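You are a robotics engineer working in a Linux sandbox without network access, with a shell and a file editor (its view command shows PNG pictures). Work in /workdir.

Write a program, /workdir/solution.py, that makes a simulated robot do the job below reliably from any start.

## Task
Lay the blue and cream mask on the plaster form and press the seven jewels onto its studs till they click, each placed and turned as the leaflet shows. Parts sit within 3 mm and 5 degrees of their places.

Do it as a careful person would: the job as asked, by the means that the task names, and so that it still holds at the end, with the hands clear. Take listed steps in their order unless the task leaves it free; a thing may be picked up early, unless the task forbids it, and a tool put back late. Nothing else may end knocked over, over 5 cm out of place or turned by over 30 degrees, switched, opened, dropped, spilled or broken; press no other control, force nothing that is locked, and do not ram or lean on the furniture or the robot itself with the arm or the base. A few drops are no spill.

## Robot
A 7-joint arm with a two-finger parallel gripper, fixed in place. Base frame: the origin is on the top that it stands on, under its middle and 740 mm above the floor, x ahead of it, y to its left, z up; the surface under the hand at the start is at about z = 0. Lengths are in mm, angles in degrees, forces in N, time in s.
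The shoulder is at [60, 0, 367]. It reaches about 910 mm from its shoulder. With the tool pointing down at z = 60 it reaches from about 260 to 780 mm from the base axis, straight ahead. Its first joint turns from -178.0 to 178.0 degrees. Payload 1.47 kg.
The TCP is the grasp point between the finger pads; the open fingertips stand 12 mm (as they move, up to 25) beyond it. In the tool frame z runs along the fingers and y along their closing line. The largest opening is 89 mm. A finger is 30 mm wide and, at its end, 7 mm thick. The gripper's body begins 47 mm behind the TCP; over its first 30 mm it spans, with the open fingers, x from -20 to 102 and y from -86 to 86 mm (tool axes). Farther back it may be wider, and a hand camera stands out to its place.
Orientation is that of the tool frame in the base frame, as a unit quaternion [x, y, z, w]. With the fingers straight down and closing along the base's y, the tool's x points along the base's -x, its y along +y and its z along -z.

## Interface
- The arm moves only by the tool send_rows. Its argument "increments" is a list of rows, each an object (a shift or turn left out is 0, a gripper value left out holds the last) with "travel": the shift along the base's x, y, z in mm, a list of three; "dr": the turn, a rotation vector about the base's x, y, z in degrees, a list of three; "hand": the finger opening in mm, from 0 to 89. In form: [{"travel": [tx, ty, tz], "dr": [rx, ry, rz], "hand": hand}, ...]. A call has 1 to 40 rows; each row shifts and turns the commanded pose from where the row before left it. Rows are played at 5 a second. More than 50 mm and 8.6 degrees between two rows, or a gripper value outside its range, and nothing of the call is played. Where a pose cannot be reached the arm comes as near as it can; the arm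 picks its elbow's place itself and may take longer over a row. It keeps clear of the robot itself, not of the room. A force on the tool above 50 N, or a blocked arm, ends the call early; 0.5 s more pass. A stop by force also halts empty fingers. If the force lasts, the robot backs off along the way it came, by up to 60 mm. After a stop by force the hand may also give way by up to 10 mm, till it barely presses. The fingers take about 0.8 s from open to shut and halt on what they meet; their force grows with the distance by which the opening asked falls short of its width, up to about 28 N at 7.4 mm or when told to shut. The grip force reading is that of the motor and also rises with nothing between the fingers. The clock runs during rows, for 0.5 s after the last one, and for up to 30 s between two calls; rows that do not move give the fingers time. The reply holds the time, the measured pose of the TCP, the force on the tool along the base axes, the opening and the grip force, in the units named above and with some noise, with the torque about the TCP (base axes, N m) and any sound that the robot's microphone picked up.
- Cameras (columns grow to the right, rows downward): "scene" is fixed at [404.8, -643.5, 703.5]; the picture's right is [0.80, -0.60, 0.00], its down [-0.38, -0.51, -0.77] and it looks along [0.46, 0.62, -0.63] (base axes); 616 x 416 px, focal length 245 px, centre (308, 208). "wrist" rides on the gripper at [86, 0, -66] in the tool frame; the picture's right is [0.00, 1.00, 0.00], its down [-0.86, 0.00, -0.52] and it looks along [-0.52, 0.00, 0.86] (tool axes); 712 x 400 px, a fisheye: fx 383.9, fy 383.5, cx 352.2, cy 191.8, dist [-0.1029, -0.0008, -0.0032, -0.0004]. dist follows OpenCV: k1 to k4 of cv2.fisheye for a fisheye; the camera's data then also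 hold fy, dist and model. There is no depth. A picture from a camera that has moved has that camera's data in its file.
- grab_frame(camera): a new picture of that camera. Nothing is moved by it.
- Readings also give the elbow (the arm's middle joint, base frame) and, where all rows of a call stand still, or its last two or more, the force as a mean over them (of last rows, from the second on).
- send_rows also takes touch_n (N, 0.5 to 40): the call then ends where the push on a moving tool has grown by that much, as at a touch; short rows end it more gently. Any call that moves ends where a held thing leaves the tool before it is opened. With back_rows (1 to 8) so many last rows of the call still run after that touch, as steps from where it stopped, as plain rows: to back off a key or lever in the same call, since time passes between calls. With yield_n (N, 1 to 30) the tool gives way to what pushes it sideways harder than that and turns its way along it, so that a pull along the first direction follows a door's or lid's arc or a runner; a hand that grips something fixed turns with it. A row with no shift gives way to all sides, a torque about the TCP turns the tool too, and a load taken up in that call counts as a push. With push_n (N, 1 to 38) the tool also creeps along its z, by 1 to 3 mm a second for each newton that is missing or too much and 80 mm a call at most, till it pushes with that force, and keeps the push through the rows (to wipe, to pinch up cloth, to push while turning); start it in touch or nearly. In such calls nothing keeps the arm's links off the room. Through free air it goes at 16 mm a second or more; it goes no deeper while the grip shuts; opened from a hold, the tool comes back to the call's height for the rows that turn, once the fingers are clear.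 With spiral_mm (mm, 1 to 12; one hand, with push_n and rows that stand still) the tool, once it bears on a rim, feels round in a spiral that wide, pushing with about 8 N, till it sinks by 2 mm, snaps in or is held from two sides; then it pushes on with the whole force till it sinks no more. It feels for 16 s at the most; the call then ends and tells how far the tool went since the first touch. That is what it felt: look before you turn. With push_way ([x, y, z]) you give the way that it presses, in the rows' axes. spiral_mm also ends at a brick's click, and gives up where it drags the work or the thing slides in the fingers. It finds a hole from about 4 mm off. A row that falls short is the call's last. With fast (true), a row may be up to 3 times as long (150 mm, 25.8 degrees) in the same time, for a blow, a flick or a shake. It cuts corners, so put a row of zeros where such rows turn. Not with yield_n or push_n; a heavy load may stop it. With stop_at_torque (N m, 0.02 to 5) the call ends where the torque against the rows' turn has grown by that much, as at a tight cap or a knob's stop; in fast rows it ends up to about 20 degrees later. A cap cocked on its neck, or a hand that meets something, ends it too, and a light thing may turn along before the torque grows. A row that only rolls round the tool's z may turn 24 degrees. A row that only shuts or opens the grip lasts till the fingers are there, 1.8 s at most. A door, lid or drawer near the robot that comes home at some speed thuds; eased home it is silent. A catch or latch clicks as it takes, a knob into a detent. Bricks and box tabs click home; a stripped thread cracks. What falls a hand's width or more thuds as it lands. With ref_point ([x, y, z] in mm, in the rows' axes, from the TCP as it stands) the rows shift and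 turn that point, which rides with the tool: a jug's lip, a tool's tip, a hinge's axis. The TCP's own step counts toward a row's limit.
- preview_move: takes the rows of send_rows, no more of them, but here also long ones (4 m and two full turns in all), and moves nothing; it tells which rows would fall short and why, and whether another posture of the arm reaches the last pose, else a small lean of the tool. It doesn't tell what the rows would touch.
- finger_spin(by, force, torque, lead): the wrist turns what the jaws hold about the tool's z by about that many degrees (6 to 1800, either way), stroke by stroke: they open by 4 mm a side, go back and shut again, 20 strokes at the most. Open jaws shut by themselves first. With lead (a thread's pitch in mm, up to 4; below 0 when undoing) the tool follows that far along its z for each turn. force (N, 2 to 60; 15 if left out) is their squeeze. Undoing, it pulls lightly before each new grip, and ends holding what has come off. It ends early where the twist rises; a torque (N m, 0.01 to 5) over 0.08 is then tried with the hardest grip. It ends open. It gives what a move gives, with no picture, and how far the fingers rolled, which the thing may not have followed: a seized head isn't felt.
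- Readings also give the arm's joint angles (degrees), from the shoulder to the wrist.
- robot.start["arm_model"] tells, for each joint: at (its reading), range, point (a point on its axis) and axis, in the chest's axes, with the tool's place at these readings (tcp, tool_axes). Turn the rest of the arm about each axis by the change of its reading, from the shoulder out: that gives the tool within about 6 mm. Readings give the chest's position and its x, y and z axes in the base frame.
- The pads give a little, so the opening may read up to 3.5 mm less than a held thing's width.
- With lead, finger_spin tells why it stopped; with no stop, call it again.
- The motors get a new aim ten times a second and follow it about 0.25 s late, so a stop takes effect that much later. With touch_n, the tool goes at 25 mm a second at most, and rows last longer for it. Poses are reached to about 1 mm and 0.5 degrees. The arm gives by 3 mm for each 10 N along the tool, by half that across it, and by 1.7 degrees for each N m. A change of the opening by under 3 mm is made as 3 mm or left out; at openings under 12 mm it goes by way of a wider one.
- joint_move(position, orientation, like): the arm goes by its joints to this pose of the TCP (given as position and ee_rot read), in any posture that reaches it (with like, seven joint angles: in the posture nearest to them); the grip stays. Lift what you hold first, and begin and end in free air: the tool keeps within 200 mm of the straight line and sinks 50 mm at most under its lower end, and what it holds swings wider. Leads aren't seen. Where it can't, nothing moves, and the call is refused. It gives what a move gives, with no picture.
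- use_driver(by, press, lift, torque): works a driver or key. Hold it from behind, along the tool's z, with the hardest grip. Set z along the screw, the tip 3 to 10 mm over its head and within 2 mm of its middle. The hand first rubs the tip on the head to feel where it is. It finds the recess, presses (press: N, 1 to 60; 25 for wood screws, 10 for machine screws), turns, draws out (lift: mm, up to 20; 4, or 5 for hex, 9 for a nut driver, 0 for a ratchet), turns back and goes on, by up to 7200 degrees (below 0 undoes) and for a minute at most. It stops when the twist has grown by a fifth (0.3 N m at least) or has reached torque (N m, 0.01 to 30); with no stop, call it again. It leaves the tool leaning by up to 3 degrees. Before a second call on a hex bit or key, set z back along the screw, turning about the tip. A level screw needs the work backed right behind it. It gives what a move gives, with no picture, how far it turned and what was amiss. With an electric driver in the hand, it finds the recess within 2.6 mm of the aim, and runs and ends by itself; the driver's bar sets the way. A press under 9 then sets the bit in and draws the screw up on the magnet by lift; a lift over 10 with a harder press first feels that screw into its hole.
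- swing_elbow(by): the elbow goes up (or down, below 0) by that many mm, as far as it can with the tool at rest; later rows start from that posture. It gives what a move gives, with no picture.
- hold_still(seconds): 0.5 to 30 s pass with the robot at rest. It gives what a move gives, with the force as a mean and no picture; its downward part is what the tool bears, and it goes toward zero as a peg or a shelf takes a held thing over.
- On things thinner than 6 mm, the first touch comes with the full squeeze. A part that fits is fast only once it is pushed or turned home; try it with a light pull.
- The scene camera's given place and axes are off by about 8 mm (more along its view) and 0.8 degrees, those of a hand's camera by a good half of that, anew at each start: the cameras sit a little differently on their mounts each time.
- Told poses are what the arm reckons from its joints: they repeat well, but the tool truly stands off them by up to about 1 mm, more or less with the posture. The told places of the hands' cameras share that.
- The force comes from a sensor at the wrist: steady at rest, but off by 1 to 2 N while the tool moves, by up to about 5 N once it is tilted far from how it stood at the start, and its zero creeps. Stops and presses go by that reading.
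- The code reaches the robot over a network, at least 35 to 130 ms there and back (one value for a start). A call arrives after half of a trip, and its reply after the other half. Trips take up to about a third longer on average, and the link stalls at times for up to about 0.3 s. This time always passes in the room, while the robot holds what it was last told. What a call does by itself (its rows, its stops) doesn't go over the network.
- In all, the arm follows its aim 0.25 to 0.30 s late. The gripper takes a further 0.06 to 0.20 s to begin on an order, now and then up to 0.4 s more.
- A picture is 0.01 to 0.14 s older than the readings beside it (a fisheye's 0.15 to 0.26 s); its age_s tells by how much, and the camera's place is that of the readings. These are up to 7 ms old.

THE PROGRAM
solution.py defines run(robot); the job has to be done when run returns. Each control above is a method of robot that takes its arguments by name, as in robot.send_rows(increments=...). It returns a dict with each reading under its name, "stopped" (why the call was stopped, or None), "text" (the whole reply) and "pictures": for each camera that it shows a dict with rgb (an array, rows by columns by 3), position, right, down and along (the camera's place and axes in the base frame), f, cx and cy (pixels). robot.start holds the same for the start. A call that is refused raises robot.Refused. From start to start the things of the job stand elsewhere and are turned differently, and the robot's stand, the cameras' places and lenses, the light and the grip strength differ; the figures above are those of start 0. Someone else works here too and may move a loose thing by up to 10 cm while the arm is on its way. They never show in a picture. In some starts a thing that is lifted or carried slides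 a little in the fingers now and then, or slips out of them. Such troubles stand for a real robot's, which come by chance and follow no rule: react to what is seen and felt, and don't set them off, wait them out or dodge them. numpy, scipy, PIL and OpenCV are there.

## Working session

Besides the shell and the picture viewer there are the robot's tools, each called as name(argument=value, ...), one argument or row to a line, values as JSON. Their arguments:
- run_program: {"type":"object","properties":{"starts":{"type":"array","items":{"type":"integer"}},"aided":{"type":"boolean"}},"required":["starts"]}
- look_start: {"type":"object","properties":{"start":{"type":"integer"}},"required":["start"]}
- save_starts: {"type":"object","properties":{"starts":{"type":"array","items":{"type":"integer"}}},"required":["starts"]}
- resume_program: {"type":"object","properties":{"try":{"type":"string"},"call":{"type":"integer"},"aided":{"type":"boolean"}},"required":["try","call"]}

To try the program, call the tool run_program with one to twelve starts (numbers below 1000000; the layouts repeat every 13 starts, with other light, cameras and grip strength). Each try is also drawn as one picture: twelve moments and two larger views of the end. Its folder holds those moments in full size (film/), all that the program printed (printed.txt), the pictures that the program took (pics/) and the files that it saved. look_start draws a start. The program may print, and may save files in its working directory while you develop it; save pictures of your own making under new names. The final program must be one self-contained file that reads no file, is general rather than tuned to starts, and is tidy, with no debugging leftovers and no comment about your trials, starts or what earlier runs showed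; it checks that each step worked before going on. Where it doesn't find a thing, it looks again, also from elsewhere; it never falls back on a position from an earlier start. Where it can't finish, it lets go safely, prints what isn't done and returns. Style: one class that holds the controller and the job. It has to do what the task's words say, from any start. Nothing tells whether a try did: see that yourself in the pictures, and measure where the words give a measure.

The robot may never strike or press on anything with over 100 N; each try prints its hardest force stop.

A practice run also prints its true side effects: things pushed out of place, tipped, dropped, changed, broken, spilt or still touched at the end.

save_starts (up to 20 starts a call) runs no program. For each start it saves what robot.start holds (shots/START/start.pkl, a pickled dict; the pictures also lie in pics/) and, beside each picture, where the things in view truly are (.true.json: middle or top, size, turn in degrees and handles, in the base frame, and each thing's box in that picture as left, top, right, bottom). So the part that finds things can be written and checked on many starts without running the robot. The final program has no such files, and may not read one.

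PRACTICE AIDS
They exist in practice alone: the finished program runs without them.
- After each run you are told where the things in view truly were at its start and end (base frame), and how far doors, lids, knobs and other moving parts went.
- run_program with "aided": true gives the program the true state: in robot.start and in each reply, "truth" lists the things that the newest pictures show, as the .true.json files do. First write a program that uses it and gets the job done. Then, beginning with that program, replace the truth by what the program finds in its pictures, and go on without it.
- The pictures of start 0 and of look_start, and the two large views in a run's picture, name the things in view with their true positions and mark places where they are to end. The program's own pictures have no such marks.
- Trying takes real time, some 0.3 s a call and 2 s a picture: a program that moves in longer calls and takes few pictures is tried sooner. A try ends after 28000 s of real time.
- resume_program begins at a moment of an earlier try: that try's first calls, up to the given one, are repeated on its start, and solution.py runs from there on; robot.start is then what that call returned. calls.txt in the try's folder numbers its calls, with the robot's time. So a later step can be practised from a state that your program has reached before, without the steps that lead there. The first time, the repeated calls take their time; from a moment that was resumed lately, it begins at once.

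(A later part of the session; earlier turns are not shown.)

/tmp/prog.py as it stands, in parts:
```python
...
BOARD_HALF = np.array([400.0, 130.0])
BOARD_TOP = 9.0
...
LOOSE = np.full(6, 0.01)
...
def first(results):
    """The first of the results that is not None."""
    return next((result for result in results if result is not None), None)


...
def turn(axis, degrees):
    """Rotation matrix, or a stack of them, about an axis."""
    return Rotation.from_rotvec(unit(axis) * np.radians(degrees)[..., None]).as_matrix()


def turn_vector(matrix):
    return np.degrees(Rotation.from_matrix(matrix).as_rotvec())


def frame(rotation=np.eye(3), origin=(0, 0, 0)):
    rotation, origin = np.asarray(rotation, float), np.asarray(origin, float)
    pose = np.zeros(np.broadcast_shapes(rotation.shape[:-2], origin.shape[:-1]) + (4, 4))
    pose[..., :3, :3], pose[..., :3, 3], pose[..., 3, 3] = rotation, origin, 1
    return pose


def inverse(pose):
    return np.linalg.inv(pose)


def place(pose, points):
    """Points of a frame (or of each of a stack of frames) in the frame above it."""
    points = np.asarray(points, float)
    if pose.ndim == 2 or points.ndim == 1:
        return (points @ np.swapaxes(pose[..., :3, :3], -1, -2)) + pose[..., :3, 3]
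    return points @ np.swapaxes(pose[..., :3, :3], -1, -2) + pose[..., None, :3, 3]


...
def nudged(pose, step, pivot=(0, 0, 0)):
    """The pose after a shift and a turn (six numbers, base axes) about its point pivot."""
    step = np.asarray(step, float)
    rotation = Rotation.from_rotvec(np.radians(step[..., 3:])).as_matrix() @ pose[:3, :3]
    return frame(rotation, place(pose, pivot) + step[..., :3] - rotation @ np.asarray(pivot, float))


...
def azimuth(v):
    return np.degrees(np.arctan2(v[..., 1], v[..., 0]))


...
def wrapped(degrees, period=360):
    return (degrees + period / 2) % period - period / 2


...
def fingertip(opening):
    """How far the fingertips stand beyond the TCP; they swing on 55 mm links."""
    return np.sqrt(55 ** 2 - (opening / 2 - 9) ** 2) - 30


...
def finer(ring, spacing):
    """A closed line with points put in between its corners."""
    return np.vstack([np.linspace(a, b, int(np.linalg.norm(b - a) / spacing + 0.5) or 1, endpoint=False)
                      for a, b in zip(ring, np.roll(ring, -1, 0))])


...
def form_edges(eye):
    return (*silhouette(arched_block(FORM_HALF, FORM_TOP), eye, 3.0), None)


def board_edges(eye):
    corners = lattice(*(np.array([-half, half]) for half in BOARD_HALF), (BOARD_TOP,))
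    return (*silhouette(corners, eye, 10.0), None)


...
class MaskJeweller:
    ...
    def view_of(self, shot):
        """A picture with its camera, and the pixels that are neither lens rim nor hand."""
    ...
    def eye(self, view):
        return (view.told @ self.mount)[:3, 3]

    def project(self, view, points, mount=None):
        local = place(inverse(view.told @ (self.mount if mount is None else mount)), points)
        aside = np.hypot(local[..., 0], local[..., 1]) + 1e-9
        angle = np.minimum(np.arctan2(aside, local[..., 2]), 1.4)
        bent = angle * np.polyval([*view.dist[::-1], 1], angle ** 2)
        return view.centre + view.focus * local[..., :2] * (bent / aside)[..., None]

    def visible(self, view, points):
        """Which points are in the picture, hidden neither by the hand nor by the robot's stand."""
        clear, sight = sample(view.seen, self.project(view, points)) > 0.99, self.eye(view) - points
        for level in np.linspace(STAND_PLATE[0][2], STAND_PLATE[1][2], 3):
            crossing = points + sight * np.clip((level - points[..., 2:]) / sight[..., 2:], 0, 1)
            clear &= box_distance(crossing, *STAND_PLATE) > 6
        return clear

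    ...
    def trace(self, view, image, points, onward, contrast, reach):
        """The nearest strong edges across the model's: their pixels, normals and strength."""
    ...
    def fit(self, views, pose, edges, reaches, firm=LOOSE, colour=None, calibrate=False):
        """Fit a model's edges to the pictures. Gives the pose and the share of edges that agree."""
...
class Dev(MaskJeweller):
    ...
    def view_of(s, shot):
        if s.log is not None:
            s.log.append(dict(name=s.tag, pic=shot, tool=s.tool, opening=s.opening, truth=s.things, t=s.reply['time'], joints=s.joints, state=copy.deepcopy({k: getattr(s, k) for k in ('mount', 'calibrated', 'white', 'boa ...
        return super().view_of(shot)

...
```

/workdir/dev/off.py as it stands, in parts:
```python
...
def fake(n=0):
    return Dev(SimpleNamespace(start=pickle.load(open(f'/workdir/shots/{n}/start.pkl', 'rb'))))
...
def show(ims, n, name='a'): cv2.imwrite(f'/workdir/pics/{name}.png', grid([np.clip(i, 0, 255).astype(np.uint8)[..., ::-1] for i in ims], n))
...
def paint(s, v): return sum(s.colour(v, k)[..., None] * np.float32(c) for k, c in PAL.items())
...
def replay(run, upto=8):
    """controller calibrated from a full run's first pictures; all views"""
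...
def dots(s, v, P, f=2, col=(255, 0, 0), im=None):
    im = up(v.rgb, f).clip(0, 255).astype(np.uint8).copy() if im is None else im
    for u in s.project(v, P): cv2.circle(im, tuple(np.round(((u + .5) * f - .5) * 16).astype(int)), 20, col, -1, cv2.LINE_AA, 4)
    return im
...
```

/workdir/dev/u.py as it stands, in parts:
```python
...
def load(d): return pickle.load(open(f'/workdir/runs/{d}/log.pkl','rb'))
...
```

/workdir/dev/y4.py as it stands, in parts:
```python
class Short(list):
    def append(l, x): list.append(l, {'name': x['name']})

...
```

```bash
cd /workdir && grep identify runs/046_start102/trace.txt | cut -c1-130; cat > /tmp/a2.py <<'EOF'
from dev.off import *
s,get,L=replay('046_start102')
T=frame(turn(Z,0),[371,300,0])
for i in (3,4,8,9,11,14,17,len(L)-1):
    b=L[i]['state']['board']
    if b is not None: d=inverse(T)@b; print(i,d[:2,3].round(1),round(wrapped(azimuth(d[:3,0]),180),1))
m=L[-1]['state']['mount']; print(m[:3,3],turn_vector(m[:3,:3]), L[-1]['state']['white'])
ims=[]
V=[get(i) for i in (1,2,3,9)]
get(len(L)-1)
for v in V:
    P=place(s.board,board_edges(place(inverse(s.board),s.eye(v)))[0])
    ims.append(dots(s,v,P,1)); ims.append(paint(s,v))
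show(ims,2)
EOF
dev/py /tmp/a2.py
```

```text
[37|11] identify purple [344.5 163.3   3.8] yaw 31.6 tilt 27.2 share 0.66 views 3{purple [346 161  11] y26 t37}
[46|14] identify green [402.7 172.7   8.4] yaw 141.2 tilt 0.5 share 0.71 views 3{green  [404 174  16] y137 t0}
[55|17] identify orange [634.7 170.1   3.4] yaw 51.2 tilt 17.4 share 0.76 views 3{orange [634 171  16] y-129 t0}
[66|20] identify green [753.1 223.1   7.6] yaw 81.1 tilt 0.1 share 0.70 views 3{green  [753 225  16] y-102 t0}
[75|23] identify red [647.9 405.9   8. ] yaw 10.5 tilt 0.9 share 0.60 views 3{red te [646 410  16] y11 t0}
[84|26] identify orange [601.4 400.9   8. ] yaw 29.8 tilt 0.5 share 0.68 views 3{orange [601 402  16] y23 t0}
[93|29] identify purple [448.6 411.2   8.2] yaw -0.3 tilt 0.1 share 0.53 views 3{purple [450 412  16] y76 t0}
3 [-3. -8.] 0.5
4 [3.  1.4] -0.4
8 [ 5.7 -5.8] -0.1
9 [ 5.7 -5.8] -0.1
11 [ 6.1 -1. ] 0.5
14 [ 6.1 -1.7] 0.6
17 [-2.5 -6.1] 0.3
28 [ 0.6 -5.8] 0.4
[-4.79  5.32 -2.63] [-0.39  0.97 -1.38] [87.19 96.12 92.16]
```

View /workdir/pics/a.png

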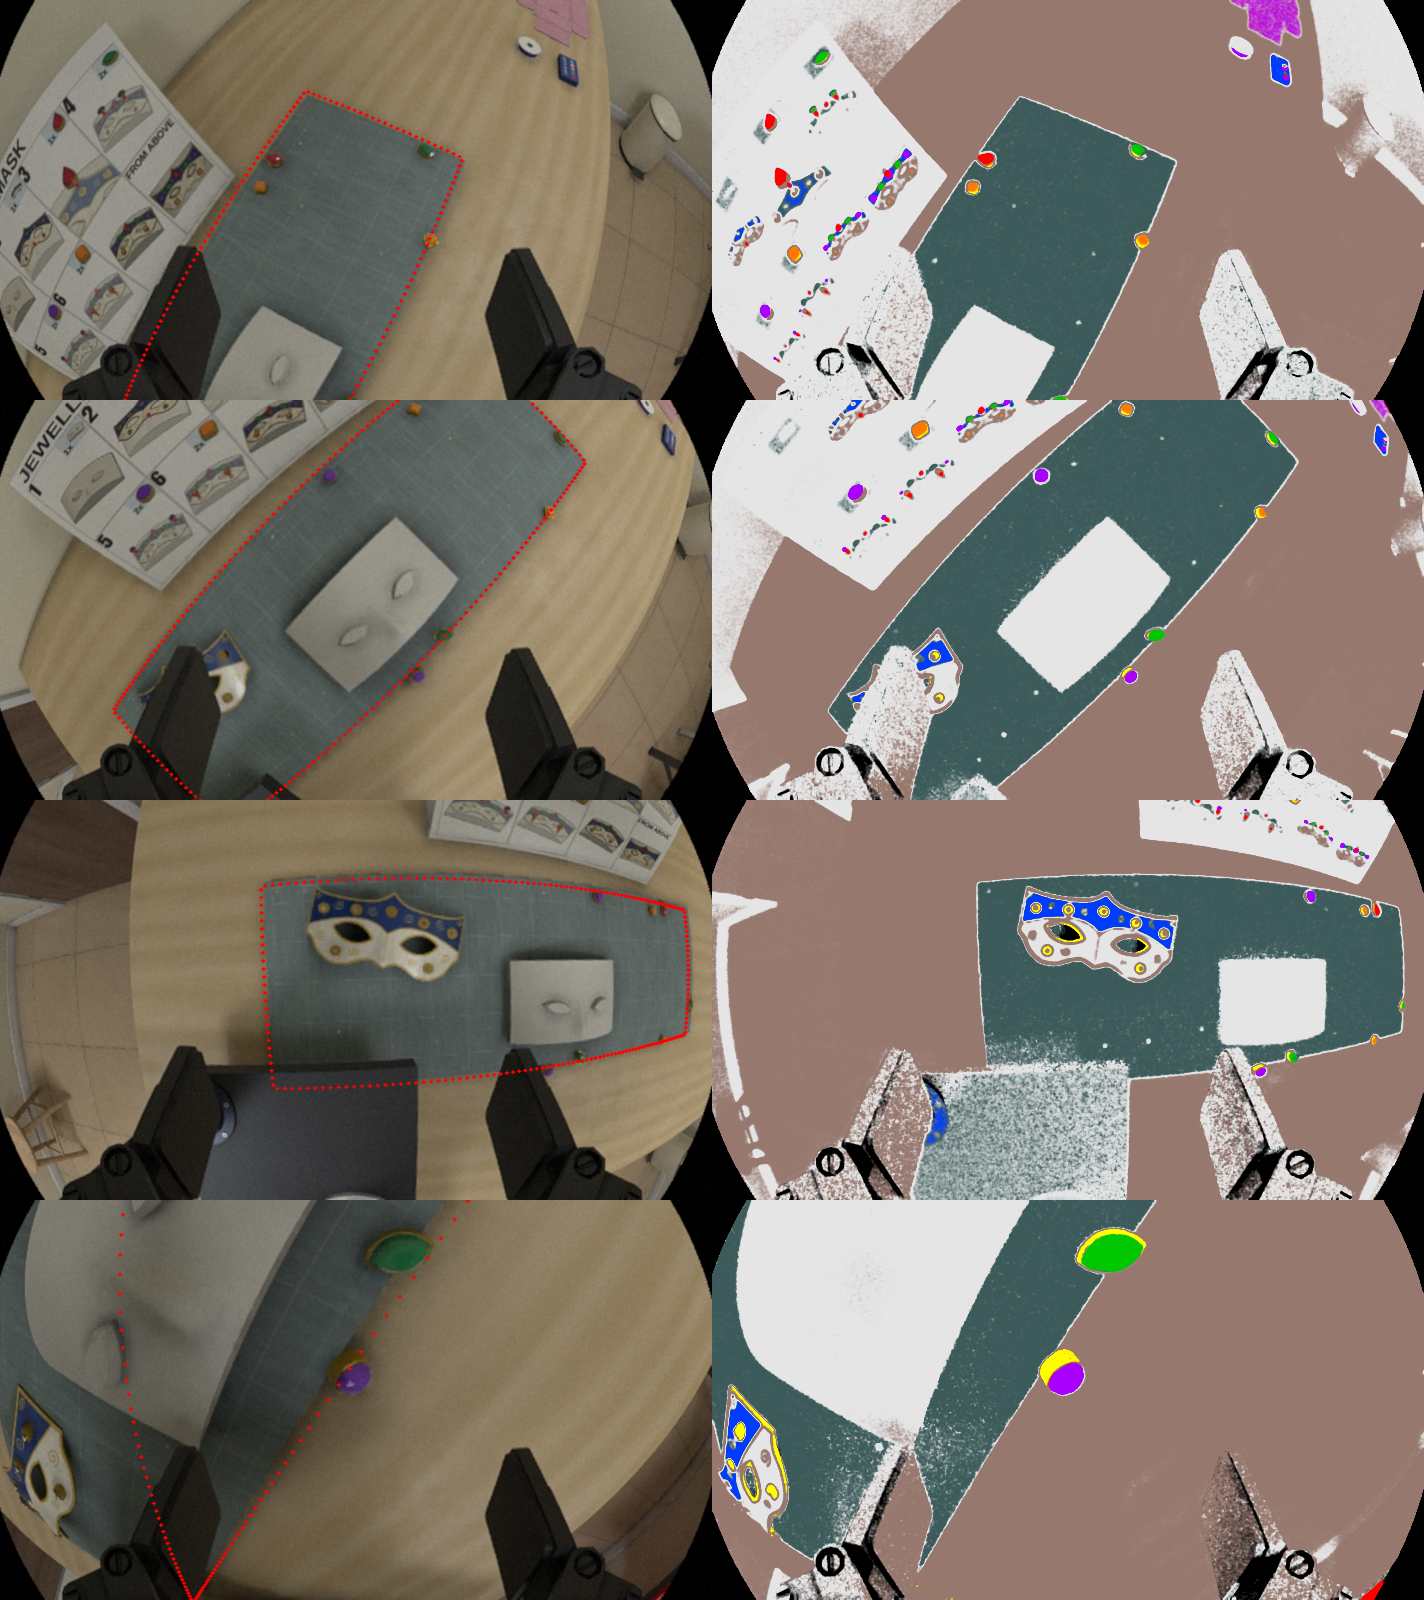

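```bash
cd /workdir && cat > /tmp/a3.py <<'EOF'
from dev.off import *
s,get,L=replay('046_start102')
print([l['name'] for l in L[:12]])
V=[get(i) for i in (4,5,6,7)]
get(9)
ims=[]
for v in V:
    P=place(s.form,form_edges(place(inverse(s.form),s.eye(v)))[0])
    ims.append(dots(s,v,P,2)[:, 200:1224]); print(v.told[:3,3],v.told[:3,2],azimuth(v.tool[:3,0]))
show(ims,2)
print(s.fit(V,s.form,form_edges,(2,2),LOOSE,None,True)[1],s.mount[:3,3],turn_vector(s.mount[:3,:3]))
EOF
dev/py /tmp/a3.py
```

```text
['', '', '', '', 'find_form', 'find_form', 'find_form', 'find_form', 'find_form', 'find_form', 'find_form', 'find_form']
[373.6 266.8 268.3] [ 0. -0. -1.] 100.25680103436402
[499.8 218.7 225.9] [-0.53  0.2  -0.82] -19.933663185157673
[329.1 138.8 224.9] [ 0.2   0.54 -0.82] -109.78612026299378
[243.1 240.5 225.4] [ 0.56  0.1  -0.82] -169.6634522531575
0.982185273159145 [-4.78  5.31 -2.63] [-0.39  0.96 -1.37]
```

View /workdir/pics/a.png

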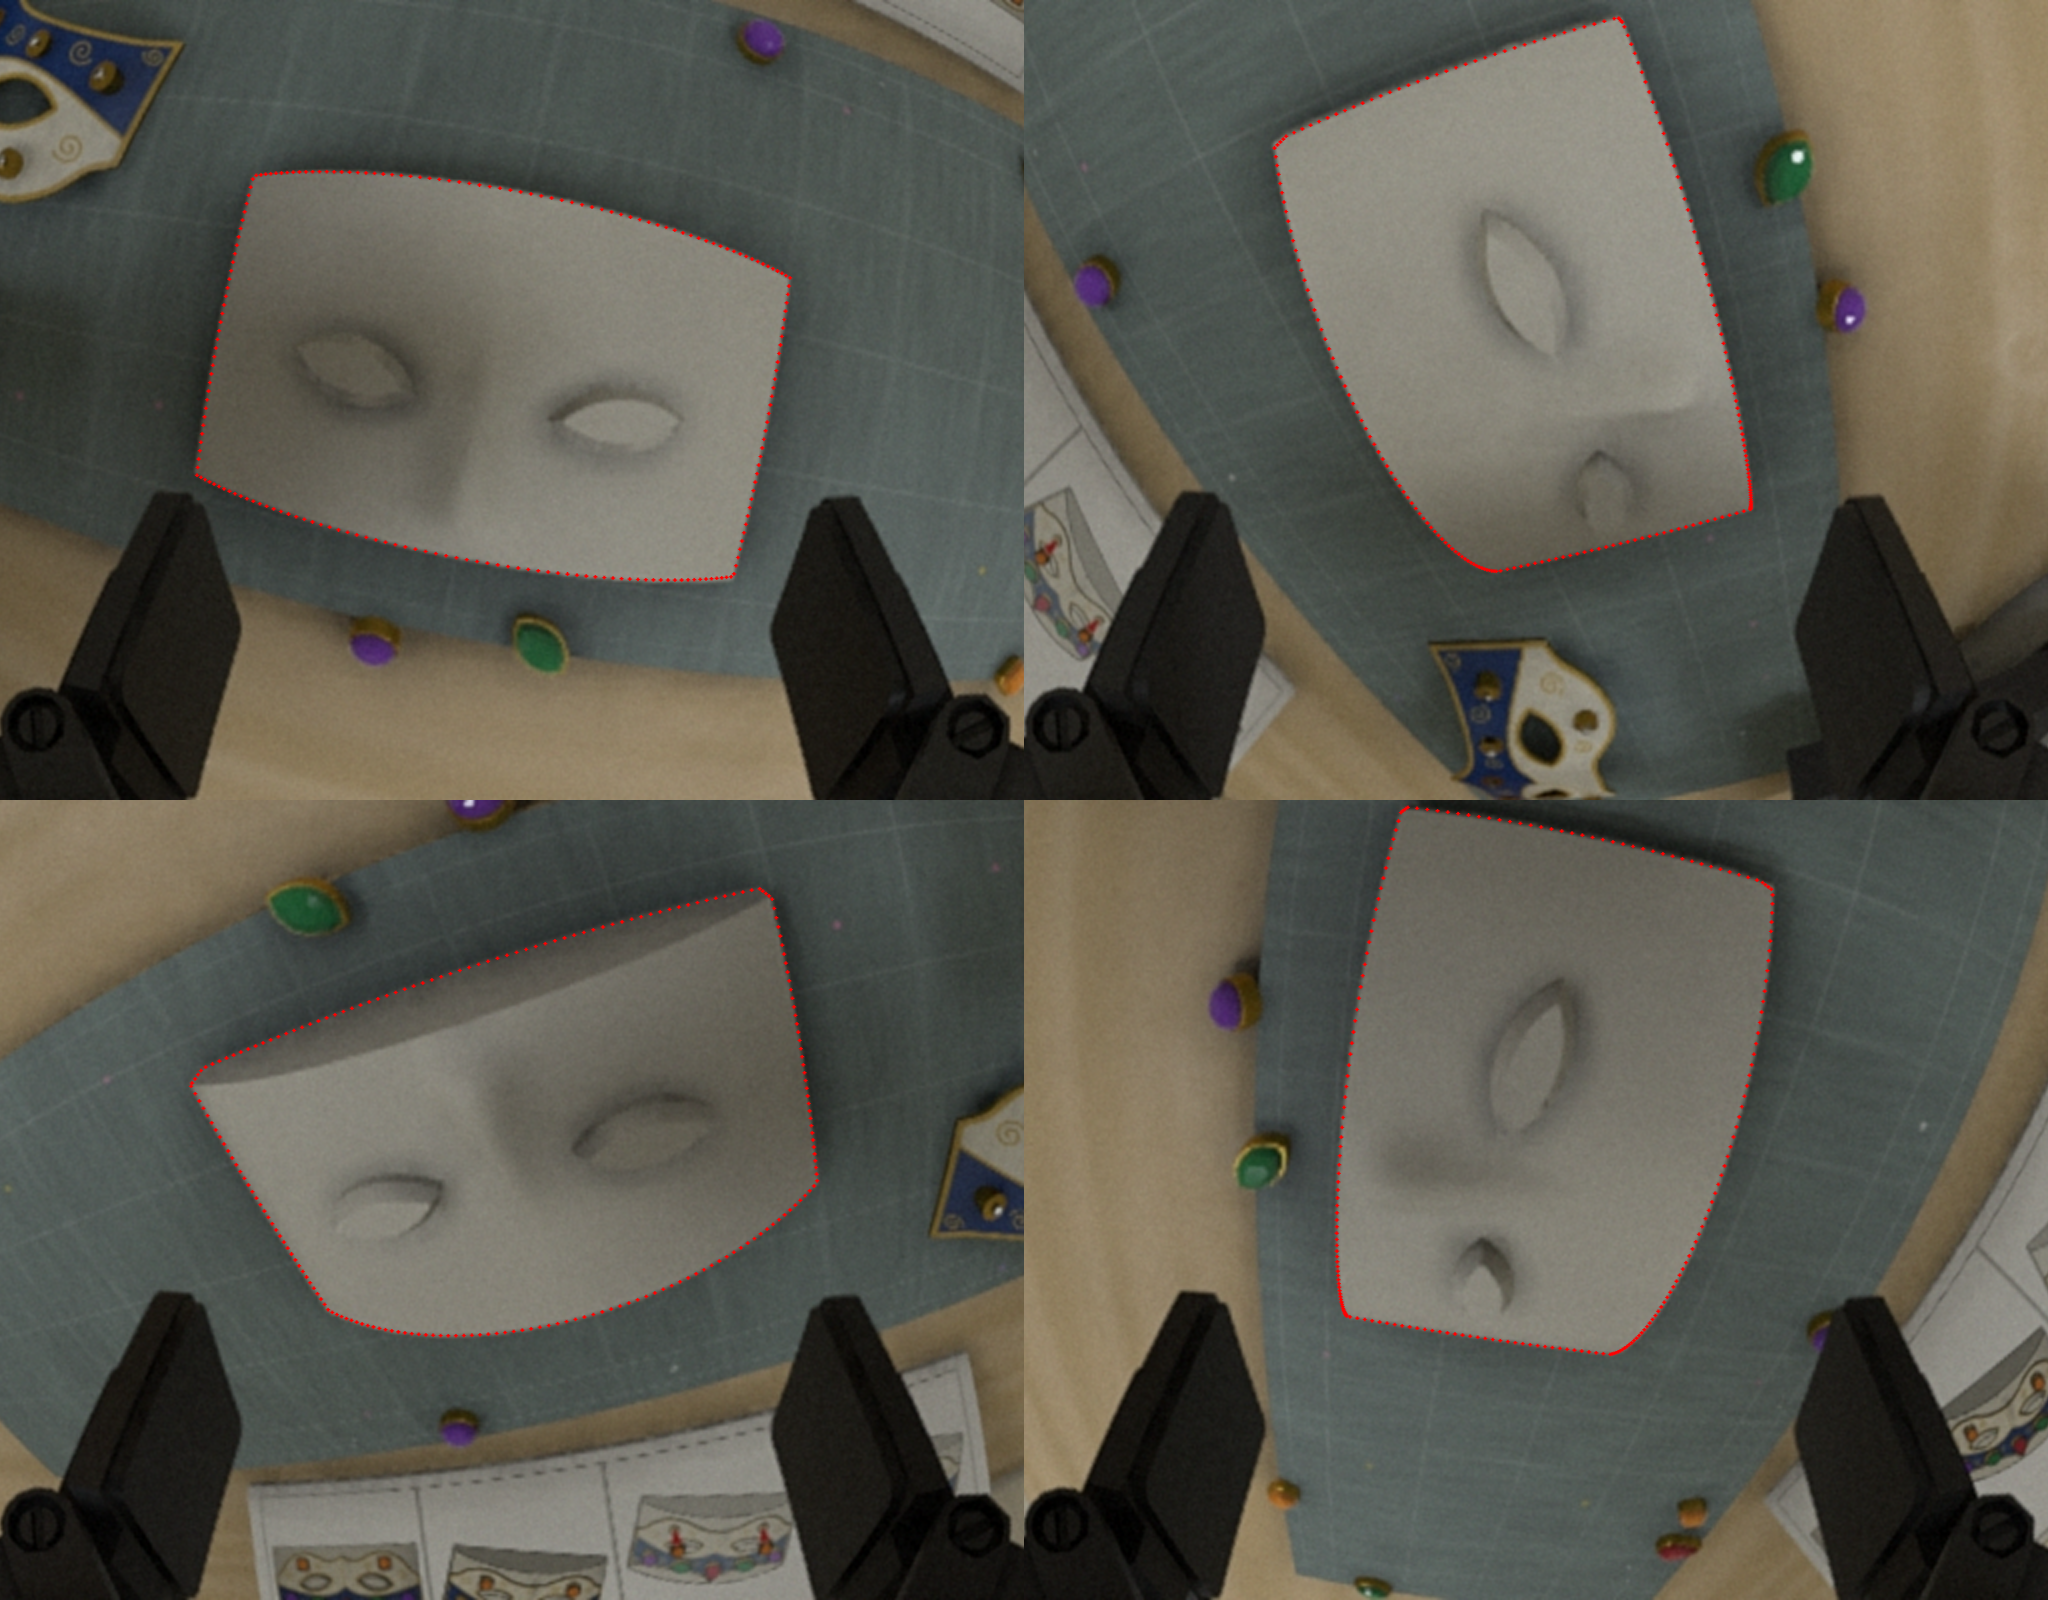

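```bash
cd /workdir && grep "press seat" runs/045_start112/trace.txt | cut -c1-130; python3 -c "
import json
T=json.load(open('dev/truth.json'))
for k in T:
    for t in T[k]:
        if 'board' in t['name'] or 'form' in t['name']: print(k,t['name'][:7],t['centre'],t.get('size'),t['yaw'],t.get('tilt'),end=' | ')
    print()
"; ls runs | grep -c . ; ls -d runs/0{37,38,43,44,45,46}* | tr '\n' ' '
```

```text
[150] press seat False t:-7.0 t:-6.5 5:-6.4 10:-6.6 5:-3.6 3:-3.6 -> [ 1.6  1.2 -3.6] [0.2 0.2 0.2]
[211] press seat False t:-6.7 t:-6.3 5:-6.3 10:-6.3 5:-6.3 3:-6.4 -> [ 0.   0.3 -6.4] [ 0.1  0.  -0. ]
[321] press seat False t:-7.0 t:-6.4 5:-6.4 10:-6.4 5:-6.4 3:-6.4 -> [ 0.4  0.7 -6.4] [ 0.1 -0.2 -0.3]
[429] press seat False t:-7.6 t:-6.6 5:-6.6 10:-6.6 5:-6.6 3:-6.0 -> [ 1.1  0.6 -6. ] [-0.2  0.3  0. ]
[489] press seat False t:-6.8 t:-6.6 5:-6.6 10:-6.6 5:-6.6 3:-6.4 -> [ 0.1  0.8 -6.4] [-0.2  0.1  0.3]
[549] press seat False t:-6.9 t:-5.6 5:-3.1 10:-2.9 5:-3.0 3:-3.0 -> [ 1.9  1.  -3. ] [ 0.1 -0.  -0.5]
[644] press seat False t:-6.4 t:-6.0 5:-3.6 10:-3.5 5:-3.5 3:-3.5 -> [ 0.3  1.4 -3.5] [ 0.1  0.2 -0.2]
[705] press seat False t:-7.0 t:-6.1 5:-5.3 10:-3.2 5:-3.3 3:-3.3 -> [ 0.5  0.6 -3.3] [-0.2 -0.   0.2]
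[898] press seat False t:-7.2 t:-5.1 5:-2.8 10:-2.7 5:-2.8 3:-3.1 -> [ 0.8  1.3 -3.1] [-0.  -0.1 -0.1]
[984] press seat False t:-7.7 t:-5.8 5:-2.9 10:-2.8 5:-2.8 3:-3.2 -> [ 1.1  0.9 -3.2] [-0.   0.2  0.2]
[1127] press seat False t:-6.5 t:-5.4 5:-3.5 10:-2.9 5:-3.1 3:-3.0 -> [ 1.4  1.1 -3. ] [ 0.3 -0.4  0.3]
[1252] press seat False t:-7.7 t:-5.2 5:-2.8 10:-2.8 5:-2.8 3:-2.7 -> [-1.1 -0.7 -2.7] [-0.2  0.2 -0.1]
[1332] press seat False t:-7.2 t:-2.4 5:-2.2 3:-2.3 -> [ 0.3  0.2 -2.3] [-0.1  0.2 -0.1]
0 plaster [249.0, 519.0, 37.0] [190.0, 106.0, 55.0] -42.0 0 | 0 jewel p [295.0, 540.0, 5.0] [800.0, 260.0, 9.0] -90.0 0 | 
1 plaster [425.0, 155.0, 36.0] [190.0, 106.0, 55.0] -79.0 5 | 1 jewel p [380.0, 289.0, 5.0] [800.0, 260.0, 9.0] 2.0 0 | 
2 plaster [418.0, 174.0, 37.0] [190.0, 106.0, 55.0] -147.0 0 | 2 jewel p [366.0, 288.0, 5.0] [800.0, 260.0, 9.0] 2.0 0 | 
3 plaster [596.0, -157.0, 37.0] [190.0, 106.0, 55.0] -85.0 0 | 3 jewel p [576.0, -284.0, 5.0] [800.0, 260.0, 9.0] -177.0 0 | 
4 plaster [310.0, 259.0, 37.0] [190.0, 106.0, 55.0] 0.0 0 | 4 jewel p [310.0, 295.0, 5.0] [800.0, 260.0, 9.0] 0.0 0 | 
5 plaster [302.0, 231.0, 37.0] [190.0, 106.0, 55.0] -77.0 0 | 5 jewel p [260, 295, 5] [800, 260, 9] 0 0 | 
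6 plaster [229.0, -336.0, 37.0] [190.0, 106.0, 55.0] -46.0 0 | 6 jewel p [285.0, -319.0, 5.0] [800.0, 260.0, 9.0] -88.0 0 | 
7 plaster [566.0, 194.0, 37.0] [190.0, 106.0, 55.0] -135.0 0 | 7 jewel p [592.0, 169.0, 5.0] [800.0, 260.0, 9.0] -135.0 0 | 
8 plaster [429.0, -44.0, 37.0] [190.0, 106.0, 55.0] 121.0 0 | 8 jewel p [460.0, -51.0, 5.0] [800.0, 260.0, 9.0] -43.0 0 | 
9 plaster [609.0, 261.0, 37.0] [190.0, 106.0, 55.0] 143.0 0 | 9 jewel p [606.0, 197.0, 5.0] [800.0, 260.0, 9.0] -134.0 0 | 
10 plaster [260.0, 259.0, 37.0] [190.0, 106.0, 55.0] 0.0 0 | 10 jewel p [260.0, 295.0, 5.0] [800.0, 260.0, 9.0] 0.0 0 | 
11 plaster [370.0, 264.0, 37.0] [190.0, 106.0, 55.0] 0.0 0 | 11 jewel p [371.0, 300.0, 5.0] [800.0, 260.0, 9.0] 0.0 0 | 
12 plaster [342.0, 133.0, 35.0] [190.0, 106.0, 55.0] -70.0 4 | 12 jewel p [339.0, 280.0, 5.0] [800.0, 260.0, 9.0] 1.0 0 | 
86
runs/037_start0 runs/037_start2 runs/037_start5 runs/038_start4 runs/038_start6 runs/038_start7 runs/038_start9 runs/043_start10 runs/043_start11 runs/043_start12 runs/043_start9 runs/044_start1 runs/044_start22 runs/044_start3 runs/044_start8 runs/045_start101 runs/045_start102 runs/045_start103 runs/045_start104 runs/045_start105 runs/045_start106 runs/045_start107 runs/045_start108 runs/045_start109 runs/045_start110 runs/045_start111 runs/045_start112 runs/046_start102 
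```

```bash
cd /workdir && cat > /tmp/a4.py <<'EOF'
from dev.off import *
ims=[]
for run in ['046_start102','045_start112','045_start111','044_start22']:
    s,get,L=replay(run)
    v=get(4); op=s.opening; get(9)
    h,t=op/2,fingertip(op); print(op,t)
    for side in (1,-1):
        lines=[np.linspace((15,h,t),(-15,h,t),16),np.linspace((15,h,t),(15,h+7,t),4),np.linspace((-15,h,t),(-15,h,t-30),16),np.linspace((15,h+7,t),(15,h+7,t-20),11),np.linspace((15,h,t),(15,h,t-30),16)]
        P=place(v.tool,np.vstack(lines)*[1,side,1])
        u=s.project(v,P); c=np.round(s.project(v,place(v.tool,[0,side*(h+3),t-12])))
        f=4;H=62
        im=up(cv2.getRectSubPix(np.float32(255*(v.rgb/255)**.5),(2*H+1,2*H+1),tuple(map(float,c))),f).clip(0,255).astype(np.uint8).copy()
        for p in u: cv2.circle(im,tuple(np.round(((p-c+H+.5)*f-.5)*16).astype(int)),24,(255,0,0),-1,cv2.LINE_AA,4)
        ims.append(im)
show(ims,4)
EOF
dev/py /tmp/a4.py
```

```text
88.7 12.135228728464256
88.8 12.093229859444143
88.9 12.051129592437825
88.8 12.093229859444143
```

View /workdir/pics/a.png

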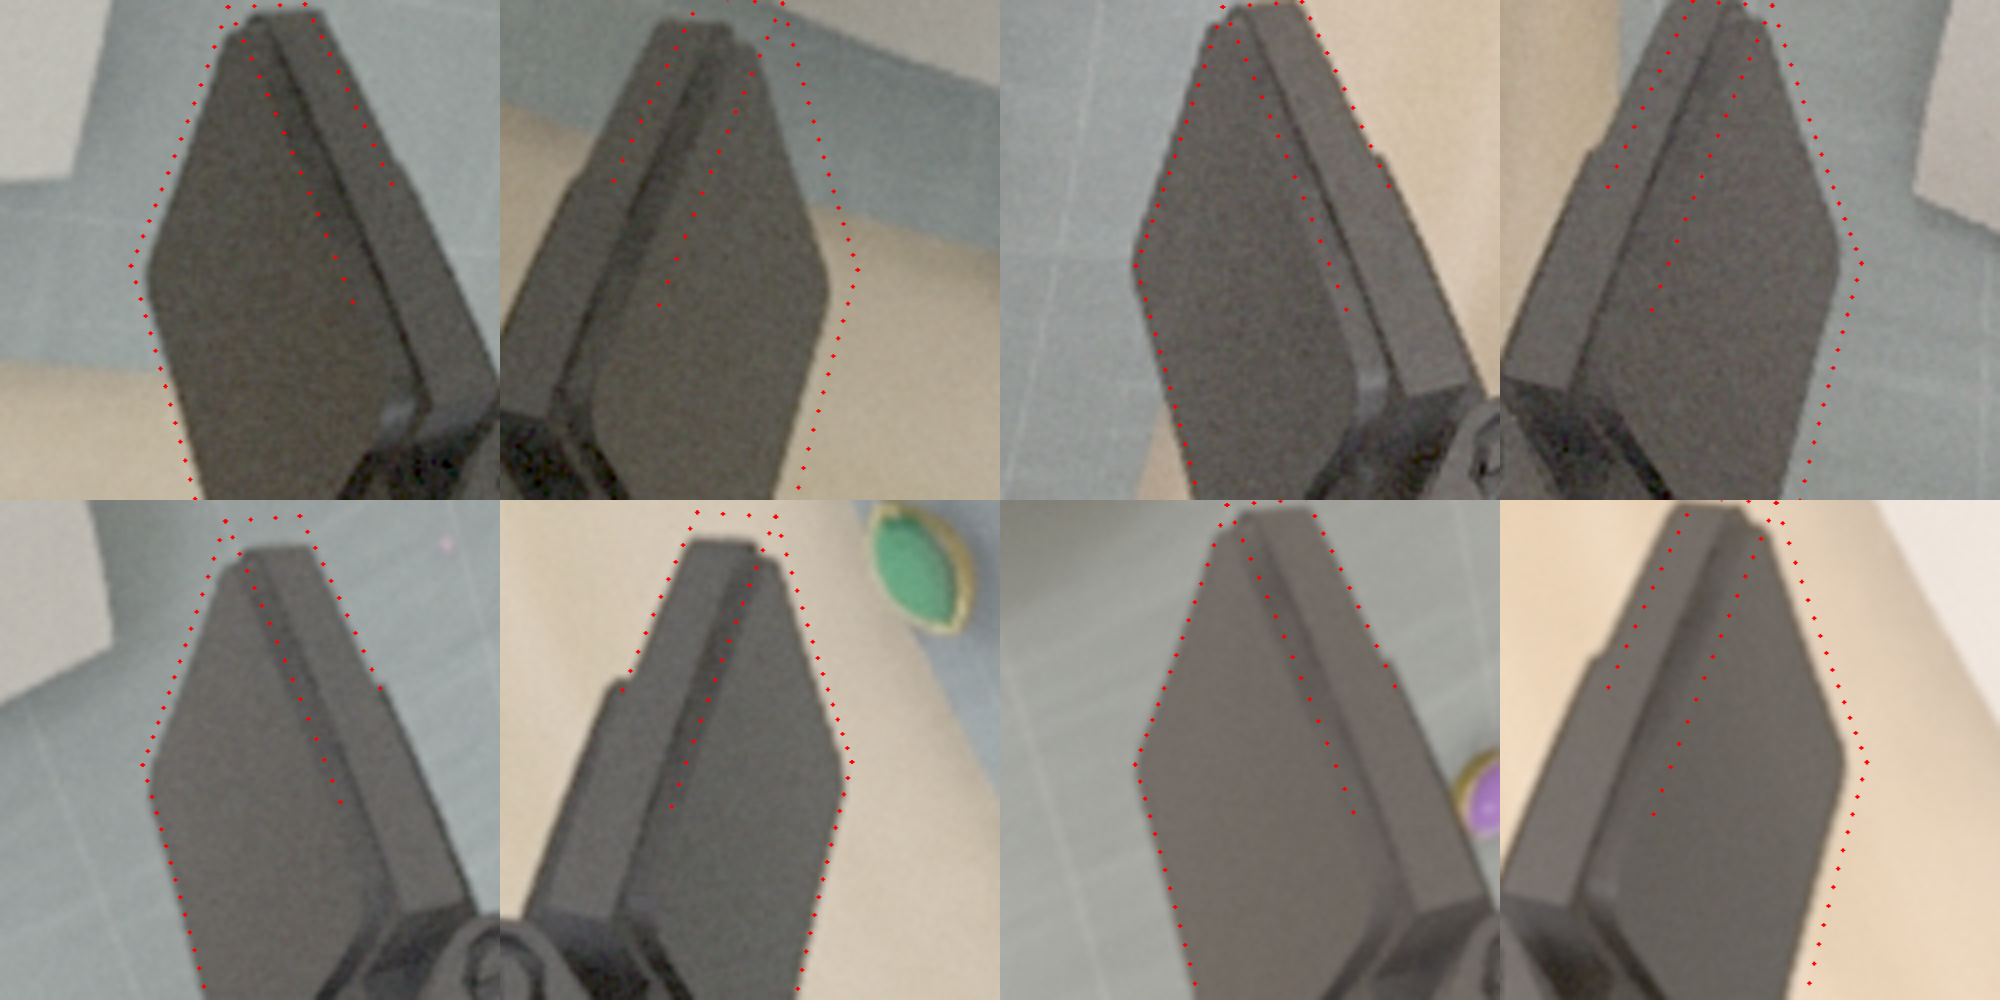

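```bash
cd /workdir && cat > dev/c2.py <<'EOF'
"""cache the first views of many runs"""
from dev.off import *
import os
R=sorted(r[5:] for r in glob.glob('runs/0[34]*') if os.path.exists(r+'/log.pkl'))
out={}; seen=set()
for run in R[::-1]:
    n=int(run.split('start')[1])
    if n in seen: continue
    L=load(run)
    if len(L)<20 or 'state' not in L[0] or L[0]['state']['calibrated']: continue
    k=[i for i,l in enumerate(L) if l['state']['calibrated']]
    if not k or k[0]>9: continue
    seen.add(n); out[run]=L[:k[0]+1]
    print(run,k[0],end='; ')
pickle.dump(out,open('dev/cache/first.pkl','wb'))
EOF
dev/py dev/c2.py; ls -la dev/cache/first.pkl; python3 - <<'EOF'
import pickle
F=pickle.load(open('/workdir/shots/0/start.pkl','rb'))
print(F['gripper_width'], F['pictures']['wrist'].keys())
EOF
```

```text
046_start102 8; 045_start112 8; 045_start111 8; 045_start110 8; 045_start109 8; 045_start108 8; 045_start107 8; 045_start105 8; 045_start104 8; 045_start101 8; 044_start8 8; 044_start3 8; 044_start22 8; 044_start1 8; 043_start9 8; 043_start12 8; 043_start11 8; 043_start10 8; 038_start7 8; 038_start6 8; 038_start4 8; 037_start5 8; 037_start0 8; -rw-r--r-- 1 agent agent 177663917 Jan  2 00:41 dev/cache/first.pkl
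88.8 dict_keys(['position', 'right', 'down', 'along', 'f', 'cx', 'cy', 'fy', 'dist', 'model', 'age_s', 'rgb'])
```

```bash
cd /workdir && cat > dev/c3.py <<'EOF'
"""edge marks of form, board and fingers per run"""
from dev.off import *
C=pickle.load(open('dev/cache/first.pkl','rb'))
def finger(op,p=np.zeros(6)):
    h,t=op/2,fingertip(op)
    L=[np.linspace((11,h+p[0],t+p[1]),(-12,h+p[0],t+p[1]),12),np.linspace((-15+p[2],h+p[0],t-3),(-15+p[2],h+p[0],t-27),12),
       np.linspace((15+p[3],h+7+p[4],t-16),(15+p[3],h+7+p[4],t-3),8),np.linspace((15+p[3],h+6+p[4],t+p[5]),(15+p[3],h+3.2+p[4],t+p[5]),3)]
    P=np.vstack(L); O=np.vstack([np.tile(l[1]-l[0],(len(l),1)) for l in L]); E=np.concatenate([[i]*len(l) for i,l in enumerate(L)])
    return np.vstack([P,P*[1,-1,1]]),np.vstack([O,O*[-1,1,-1]]),np.r_[E,E+4]
def board_ring():
    ring=finer(BOARD_HALF*[[1,1],[-1,1],[-1,-1],[1,-1]],10); return ring@[X,Y]+BOARD_TOP*Z, (np.roll(ring,-1,0)-ring)@[X,Y]
if __name__=='__main__':
  M={}
  for run,L in C.items():
    n=int(run.split('start')[1]); s=fake(n%13); s.log=None
    for k,x in L[-1]['state'].items(): setattr(s,k,x)
    V=[]
    for l in L[:-1]:
        s.tool,s.opening=l['tool'],l['opening']; v=s.view_of(l['pic']); v.op=l['opening']; V.append(v)
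    mount0=s.mount.copy()
    form=[]
    for v in V[4:8]:
        local,onward,_=form_edges(place(inverse(s.form),s.eye(v))); P=place(s.form,local)
        px,nm,st=s.trace(v,v.light,P,onward@s.form[:3,:3].T,None,2); k=s.visible(v,P)&(st>.05); form.append((local[k],px[k],nm[k]))
    # fingers: iterate on the mount alone
    for reach in (10,5,3,3):
        marks=[]
        for v in V[4:8]:
            P,O,E=finger(v.op,np.array([.5,-.5,0,-1,0,-.5])); 
            px,nm,st=s.trace(v,v.light,place(v.tool,P),O@v.tool[:3,:3].T,-np.ones((len(P),3))/1.7,reach)
            marks.append((P,px,nm,st,E))
        m=s.mount
        def res(x): return np.concatenate([((s.project(v,place(v.tool,P),nudged(m,x))-px)*nm).sum(1)*(st>.05) for v,(P,px,nm,st,E) in zip(V[4:8],marks)]+[x*[.3,.3,.3,3,3,3]])
        r=least_squares(res,np.zeros(6),loss='cauchy',f_scale=reach/3); s.mount=nudged(m,r.x)
    R=r.fun[:-6].reshape(4,-1); E=marks[0][4]
    print(run,'edge res',np.array([np.median(R[:,E==e]) for e in range(8)]),'sd %.2f'%R.std(),'st',np.median(marks[0][3]).round(2),(np.array([m[3] for m in marks])>.05).mean().round(2),'tip moved',(place(s.mount@inverse(mount0),[0,0,0])-0).round(1), [v.op for v in V[4:8]])
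    for v in V: v.rgb=v.light=v.seen=None; v.colours={}
    M[run]=dict(V=V[4:8],form=form,fing=marks,mount=mount0,pose=s.form,n=n)
  pickle.dump(M,open('dev/cache/marks.pkl','wb'))
EOF
dev/py dev/c3.py
```

```text
046_start102 edge res [ 0.68  2.51  1.14 -0.64  0.1   0.68  3.87 -0.43] sd 2.25 st 0.41 0.99 tip moved [ 2.5 -1.7  5. ] [88.7, 88.7, 88.7, 88.7]
045_start112 edge res [ 0.06  2.9   0.3  -0.24  0.56  1.76  2.51  0.07] sd 2.29 st 0.53 0.98 tip moved [ 0.4 -1.6  1.7] [88.8, 88.8, 88.8, 88.8]
045_start111 edge res [-0.02  1.69  2.03 -0.15  0.01  1.89  1.73 -0.01] sd 2.04 st 0.51 1.0 tip moved [ 0.3 -2.   1.5] [88.9, 88.9, 88.9, 88.9]
045_start110 edge res [ 0.14  1.14  2.76 -0.92  0.1   1.42  2.15 -1.3 ] sd 2.19 st 0.52 1.0 tip moved [ 0.2 -1.1  1.2] [88.8, 88.8, 88.8, 88.8]
045_start109 edge res [-0.11  2.49  1.86  0.2   0.16  2.57  1.33 -0.27] sd 2.55 st 0.41 0.95 tip moved [ 2.7 -0.8  1.1] [88.8, 88.8, 88.8, 88.8]
045_start108 edge res [ 0.22  0.58  2.67 -0.5   0.38  2.75  1.   -2.36] sd 1.59 st 0.48 0.97 tip moved [-0.3 -2.1  2.2] [88.8, 88.8, 88.8, 88.8]
045_start107 edge res [ 0.36  2.87  1.32 -0.17  0.08  1.87  3.13 -0.13] sd 1.93 st 0.49 1.0 tip moved [ 1.5 -1.6  2.9] [88.8, 88.8, 88.8, 88.8]
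045_start105 edge res [ 0.4   1.68  1.95 -1.14  0.06  0.69  3.26 -0.59] sd 1.90 st 0.65 1.0 tip moved [-1.3 -1.9  1.9] [88.8, 88.8, 88.8, 88.8]
045_start104 edge res [ 0.12  1.15  3.81 -0.51  0.26  1.46  2.27 -1.83] sd 2.23 st 0.55 0.99 tip moved [ 2.5 -1.1  1.3] [88.8, 88.8, 88.8, 88.8]
045_start101 edge res [ 0.1   0.01  2.61 -0.68  0.19  1.17  2.6  -1.5 ] sd 2.15 st 0.56 0.9 tip moved [ 0.4 -1.7  3.1] [88.7, 88.7, 88.7, 88.7]
044_start8 edge res [ 0.52  2.65  1.75 -1.27  0.53  2.18  0.74 -0.87] sd 2.58 st 0.27 0.99 tip moved [-1.5 -1.1  2. ] [88.8, 88.8, 88.8, 88.8]
044_start3 edge res [ 0.33  1.47  3.33 -0.7   0.25  0.67  3.41 -0.48] sd 1.99 st 0.71 1.0 tip moved [ 1.1 -1.8  1.8] [88.7, 88.7, 88.7, 88.7]
044_start22 edge res [ 0.91  2.03  1.06 -0.28  0.73  2.64  1.33 -0.94] sd 1.91 st 0.63 1.0 tip moved [ 1.3 -2.6  2.2] [88.8, 88.8, 88.8, 88.8]
044_start1 edge res [ 0.42  2.1   1.14 -0.81  0.75  1.79  2.47 -0.31] sd 1.82 st 0.69 1.0 tip moved [-1.5 -2.9  2.7] [88.9, 88.9, 88.9, 88.9]
043_start9 edge res [ 0.15  2.74  3.09 -1.54  0.18  0.7   3.94 -0.25] sd 2.21 st 0.64 1.0 tip moved [-2.5 -1.7  2.5] [88.8, 88.8, 88.8, 88.8]
043_start12 edge res [-0.39  2.62  0.62  0.23 -0.14  1.58  2.32 -0.01] sd 2.61 st 0.71 0.96 tip moved [ 0.1 -1.2  0.1] [88.8, 88.8, 88.8, 88.8]
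043_start11 edge res [ 0.15  2.04  2.16 -0.32  0.09  0.49  2.91 -0.29] sd 2.18 st 0.58 0.99 tip moved [-0.5 -1.1  1.8] [88.7, 88.7, 88.7, 88.7]
043_start10 edge res [ 0.05  1.48  2.47 -1.27  0.23  0.69  3.71  0.1 ] sd 2.34 st 0.53 0.96 tip moved [-2.1 -3.2  3. ] [88.9, 88.9, 88.9, 88.9]
038_start7 edge res [ 0.22  1.92  1.41 -0.99  0.46  2.32  1.12 -1.22] sd 1.84 st 0.47 0.99 tip moved [-0.4 -2.6  2.2] [88.9, 88.9, 88.9, 88.9]
038_start6 edge res [ 0.22  1.12  2.71 -0.32  0.3   2.11  1.01 -0.97] sd 2.17 st 0.48 0.99 tip moved [ 1.3 -3.4  2.6] [88.7, 88.7, 88.7, 88.7]
038_start4 edge res [ 0.14  1.96  1.94 -0.18  0.03  1.58  2.63 -0.2 ] sd 1.50 st 0.5 0.97 tip moved [ 0.8 -2.8  2.7] [88.8, 88.8, 88.8, 88.8]
037_start5 edge res [ 0.13  1.7   2.15 -1.67  0.35  0.97  3.15 -0.17] sd 2.09 st 0.69 0.99 tip moved [-0.6 -2.7  1.6] [88.9, 88.9, 88.9, 88.9]
037_start0 edge res [-0.14  1.93  3.49 -0.4   0.11  2.17  1.94 -0.1 ] sd 2.31 st 0.5 0.98 tip moved [ 0.5 -1.1  2. ] [88.8, 88.8, 88.8, 88.8]
```

```bash
cd /workdir && cat > /tmp/a5.py <<'EOF'
from dev.off import *
M=pickle.load(open('dev/cache/marks.pkl','rb')); C=pickle.load(open('dev/cache/first.pkl','rb'))
ims=[]
for run in ['045_start112','045_start111']:
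    rgb=C[run][4]['pic']['rgb']; P,px,nm,st,E=M[run]['fing'][0]
    for side in (0,1):
        k=(E//4==side); c=np.round(px[k].mean(0)); f=6;H=75
        im=up(cv2.getRectSubPix(np.float32(255*(rgb/255)**.5),(2*H+1,2*H+1),tuple(map(float,c))),f).clip(0,255).astype(np.uint8).copy()
        for p in px[k]: cv2.circle(im,tuple(np.round(((p-c+H+.5)*f-.5)*16).astype(int)),34,(255,0,0),-1,cv2.LINE_AA,4)
        ims.append(im)
show(ims,2)
EOF
dev/py /tmp/a5.py
```

```text
(no output)
```

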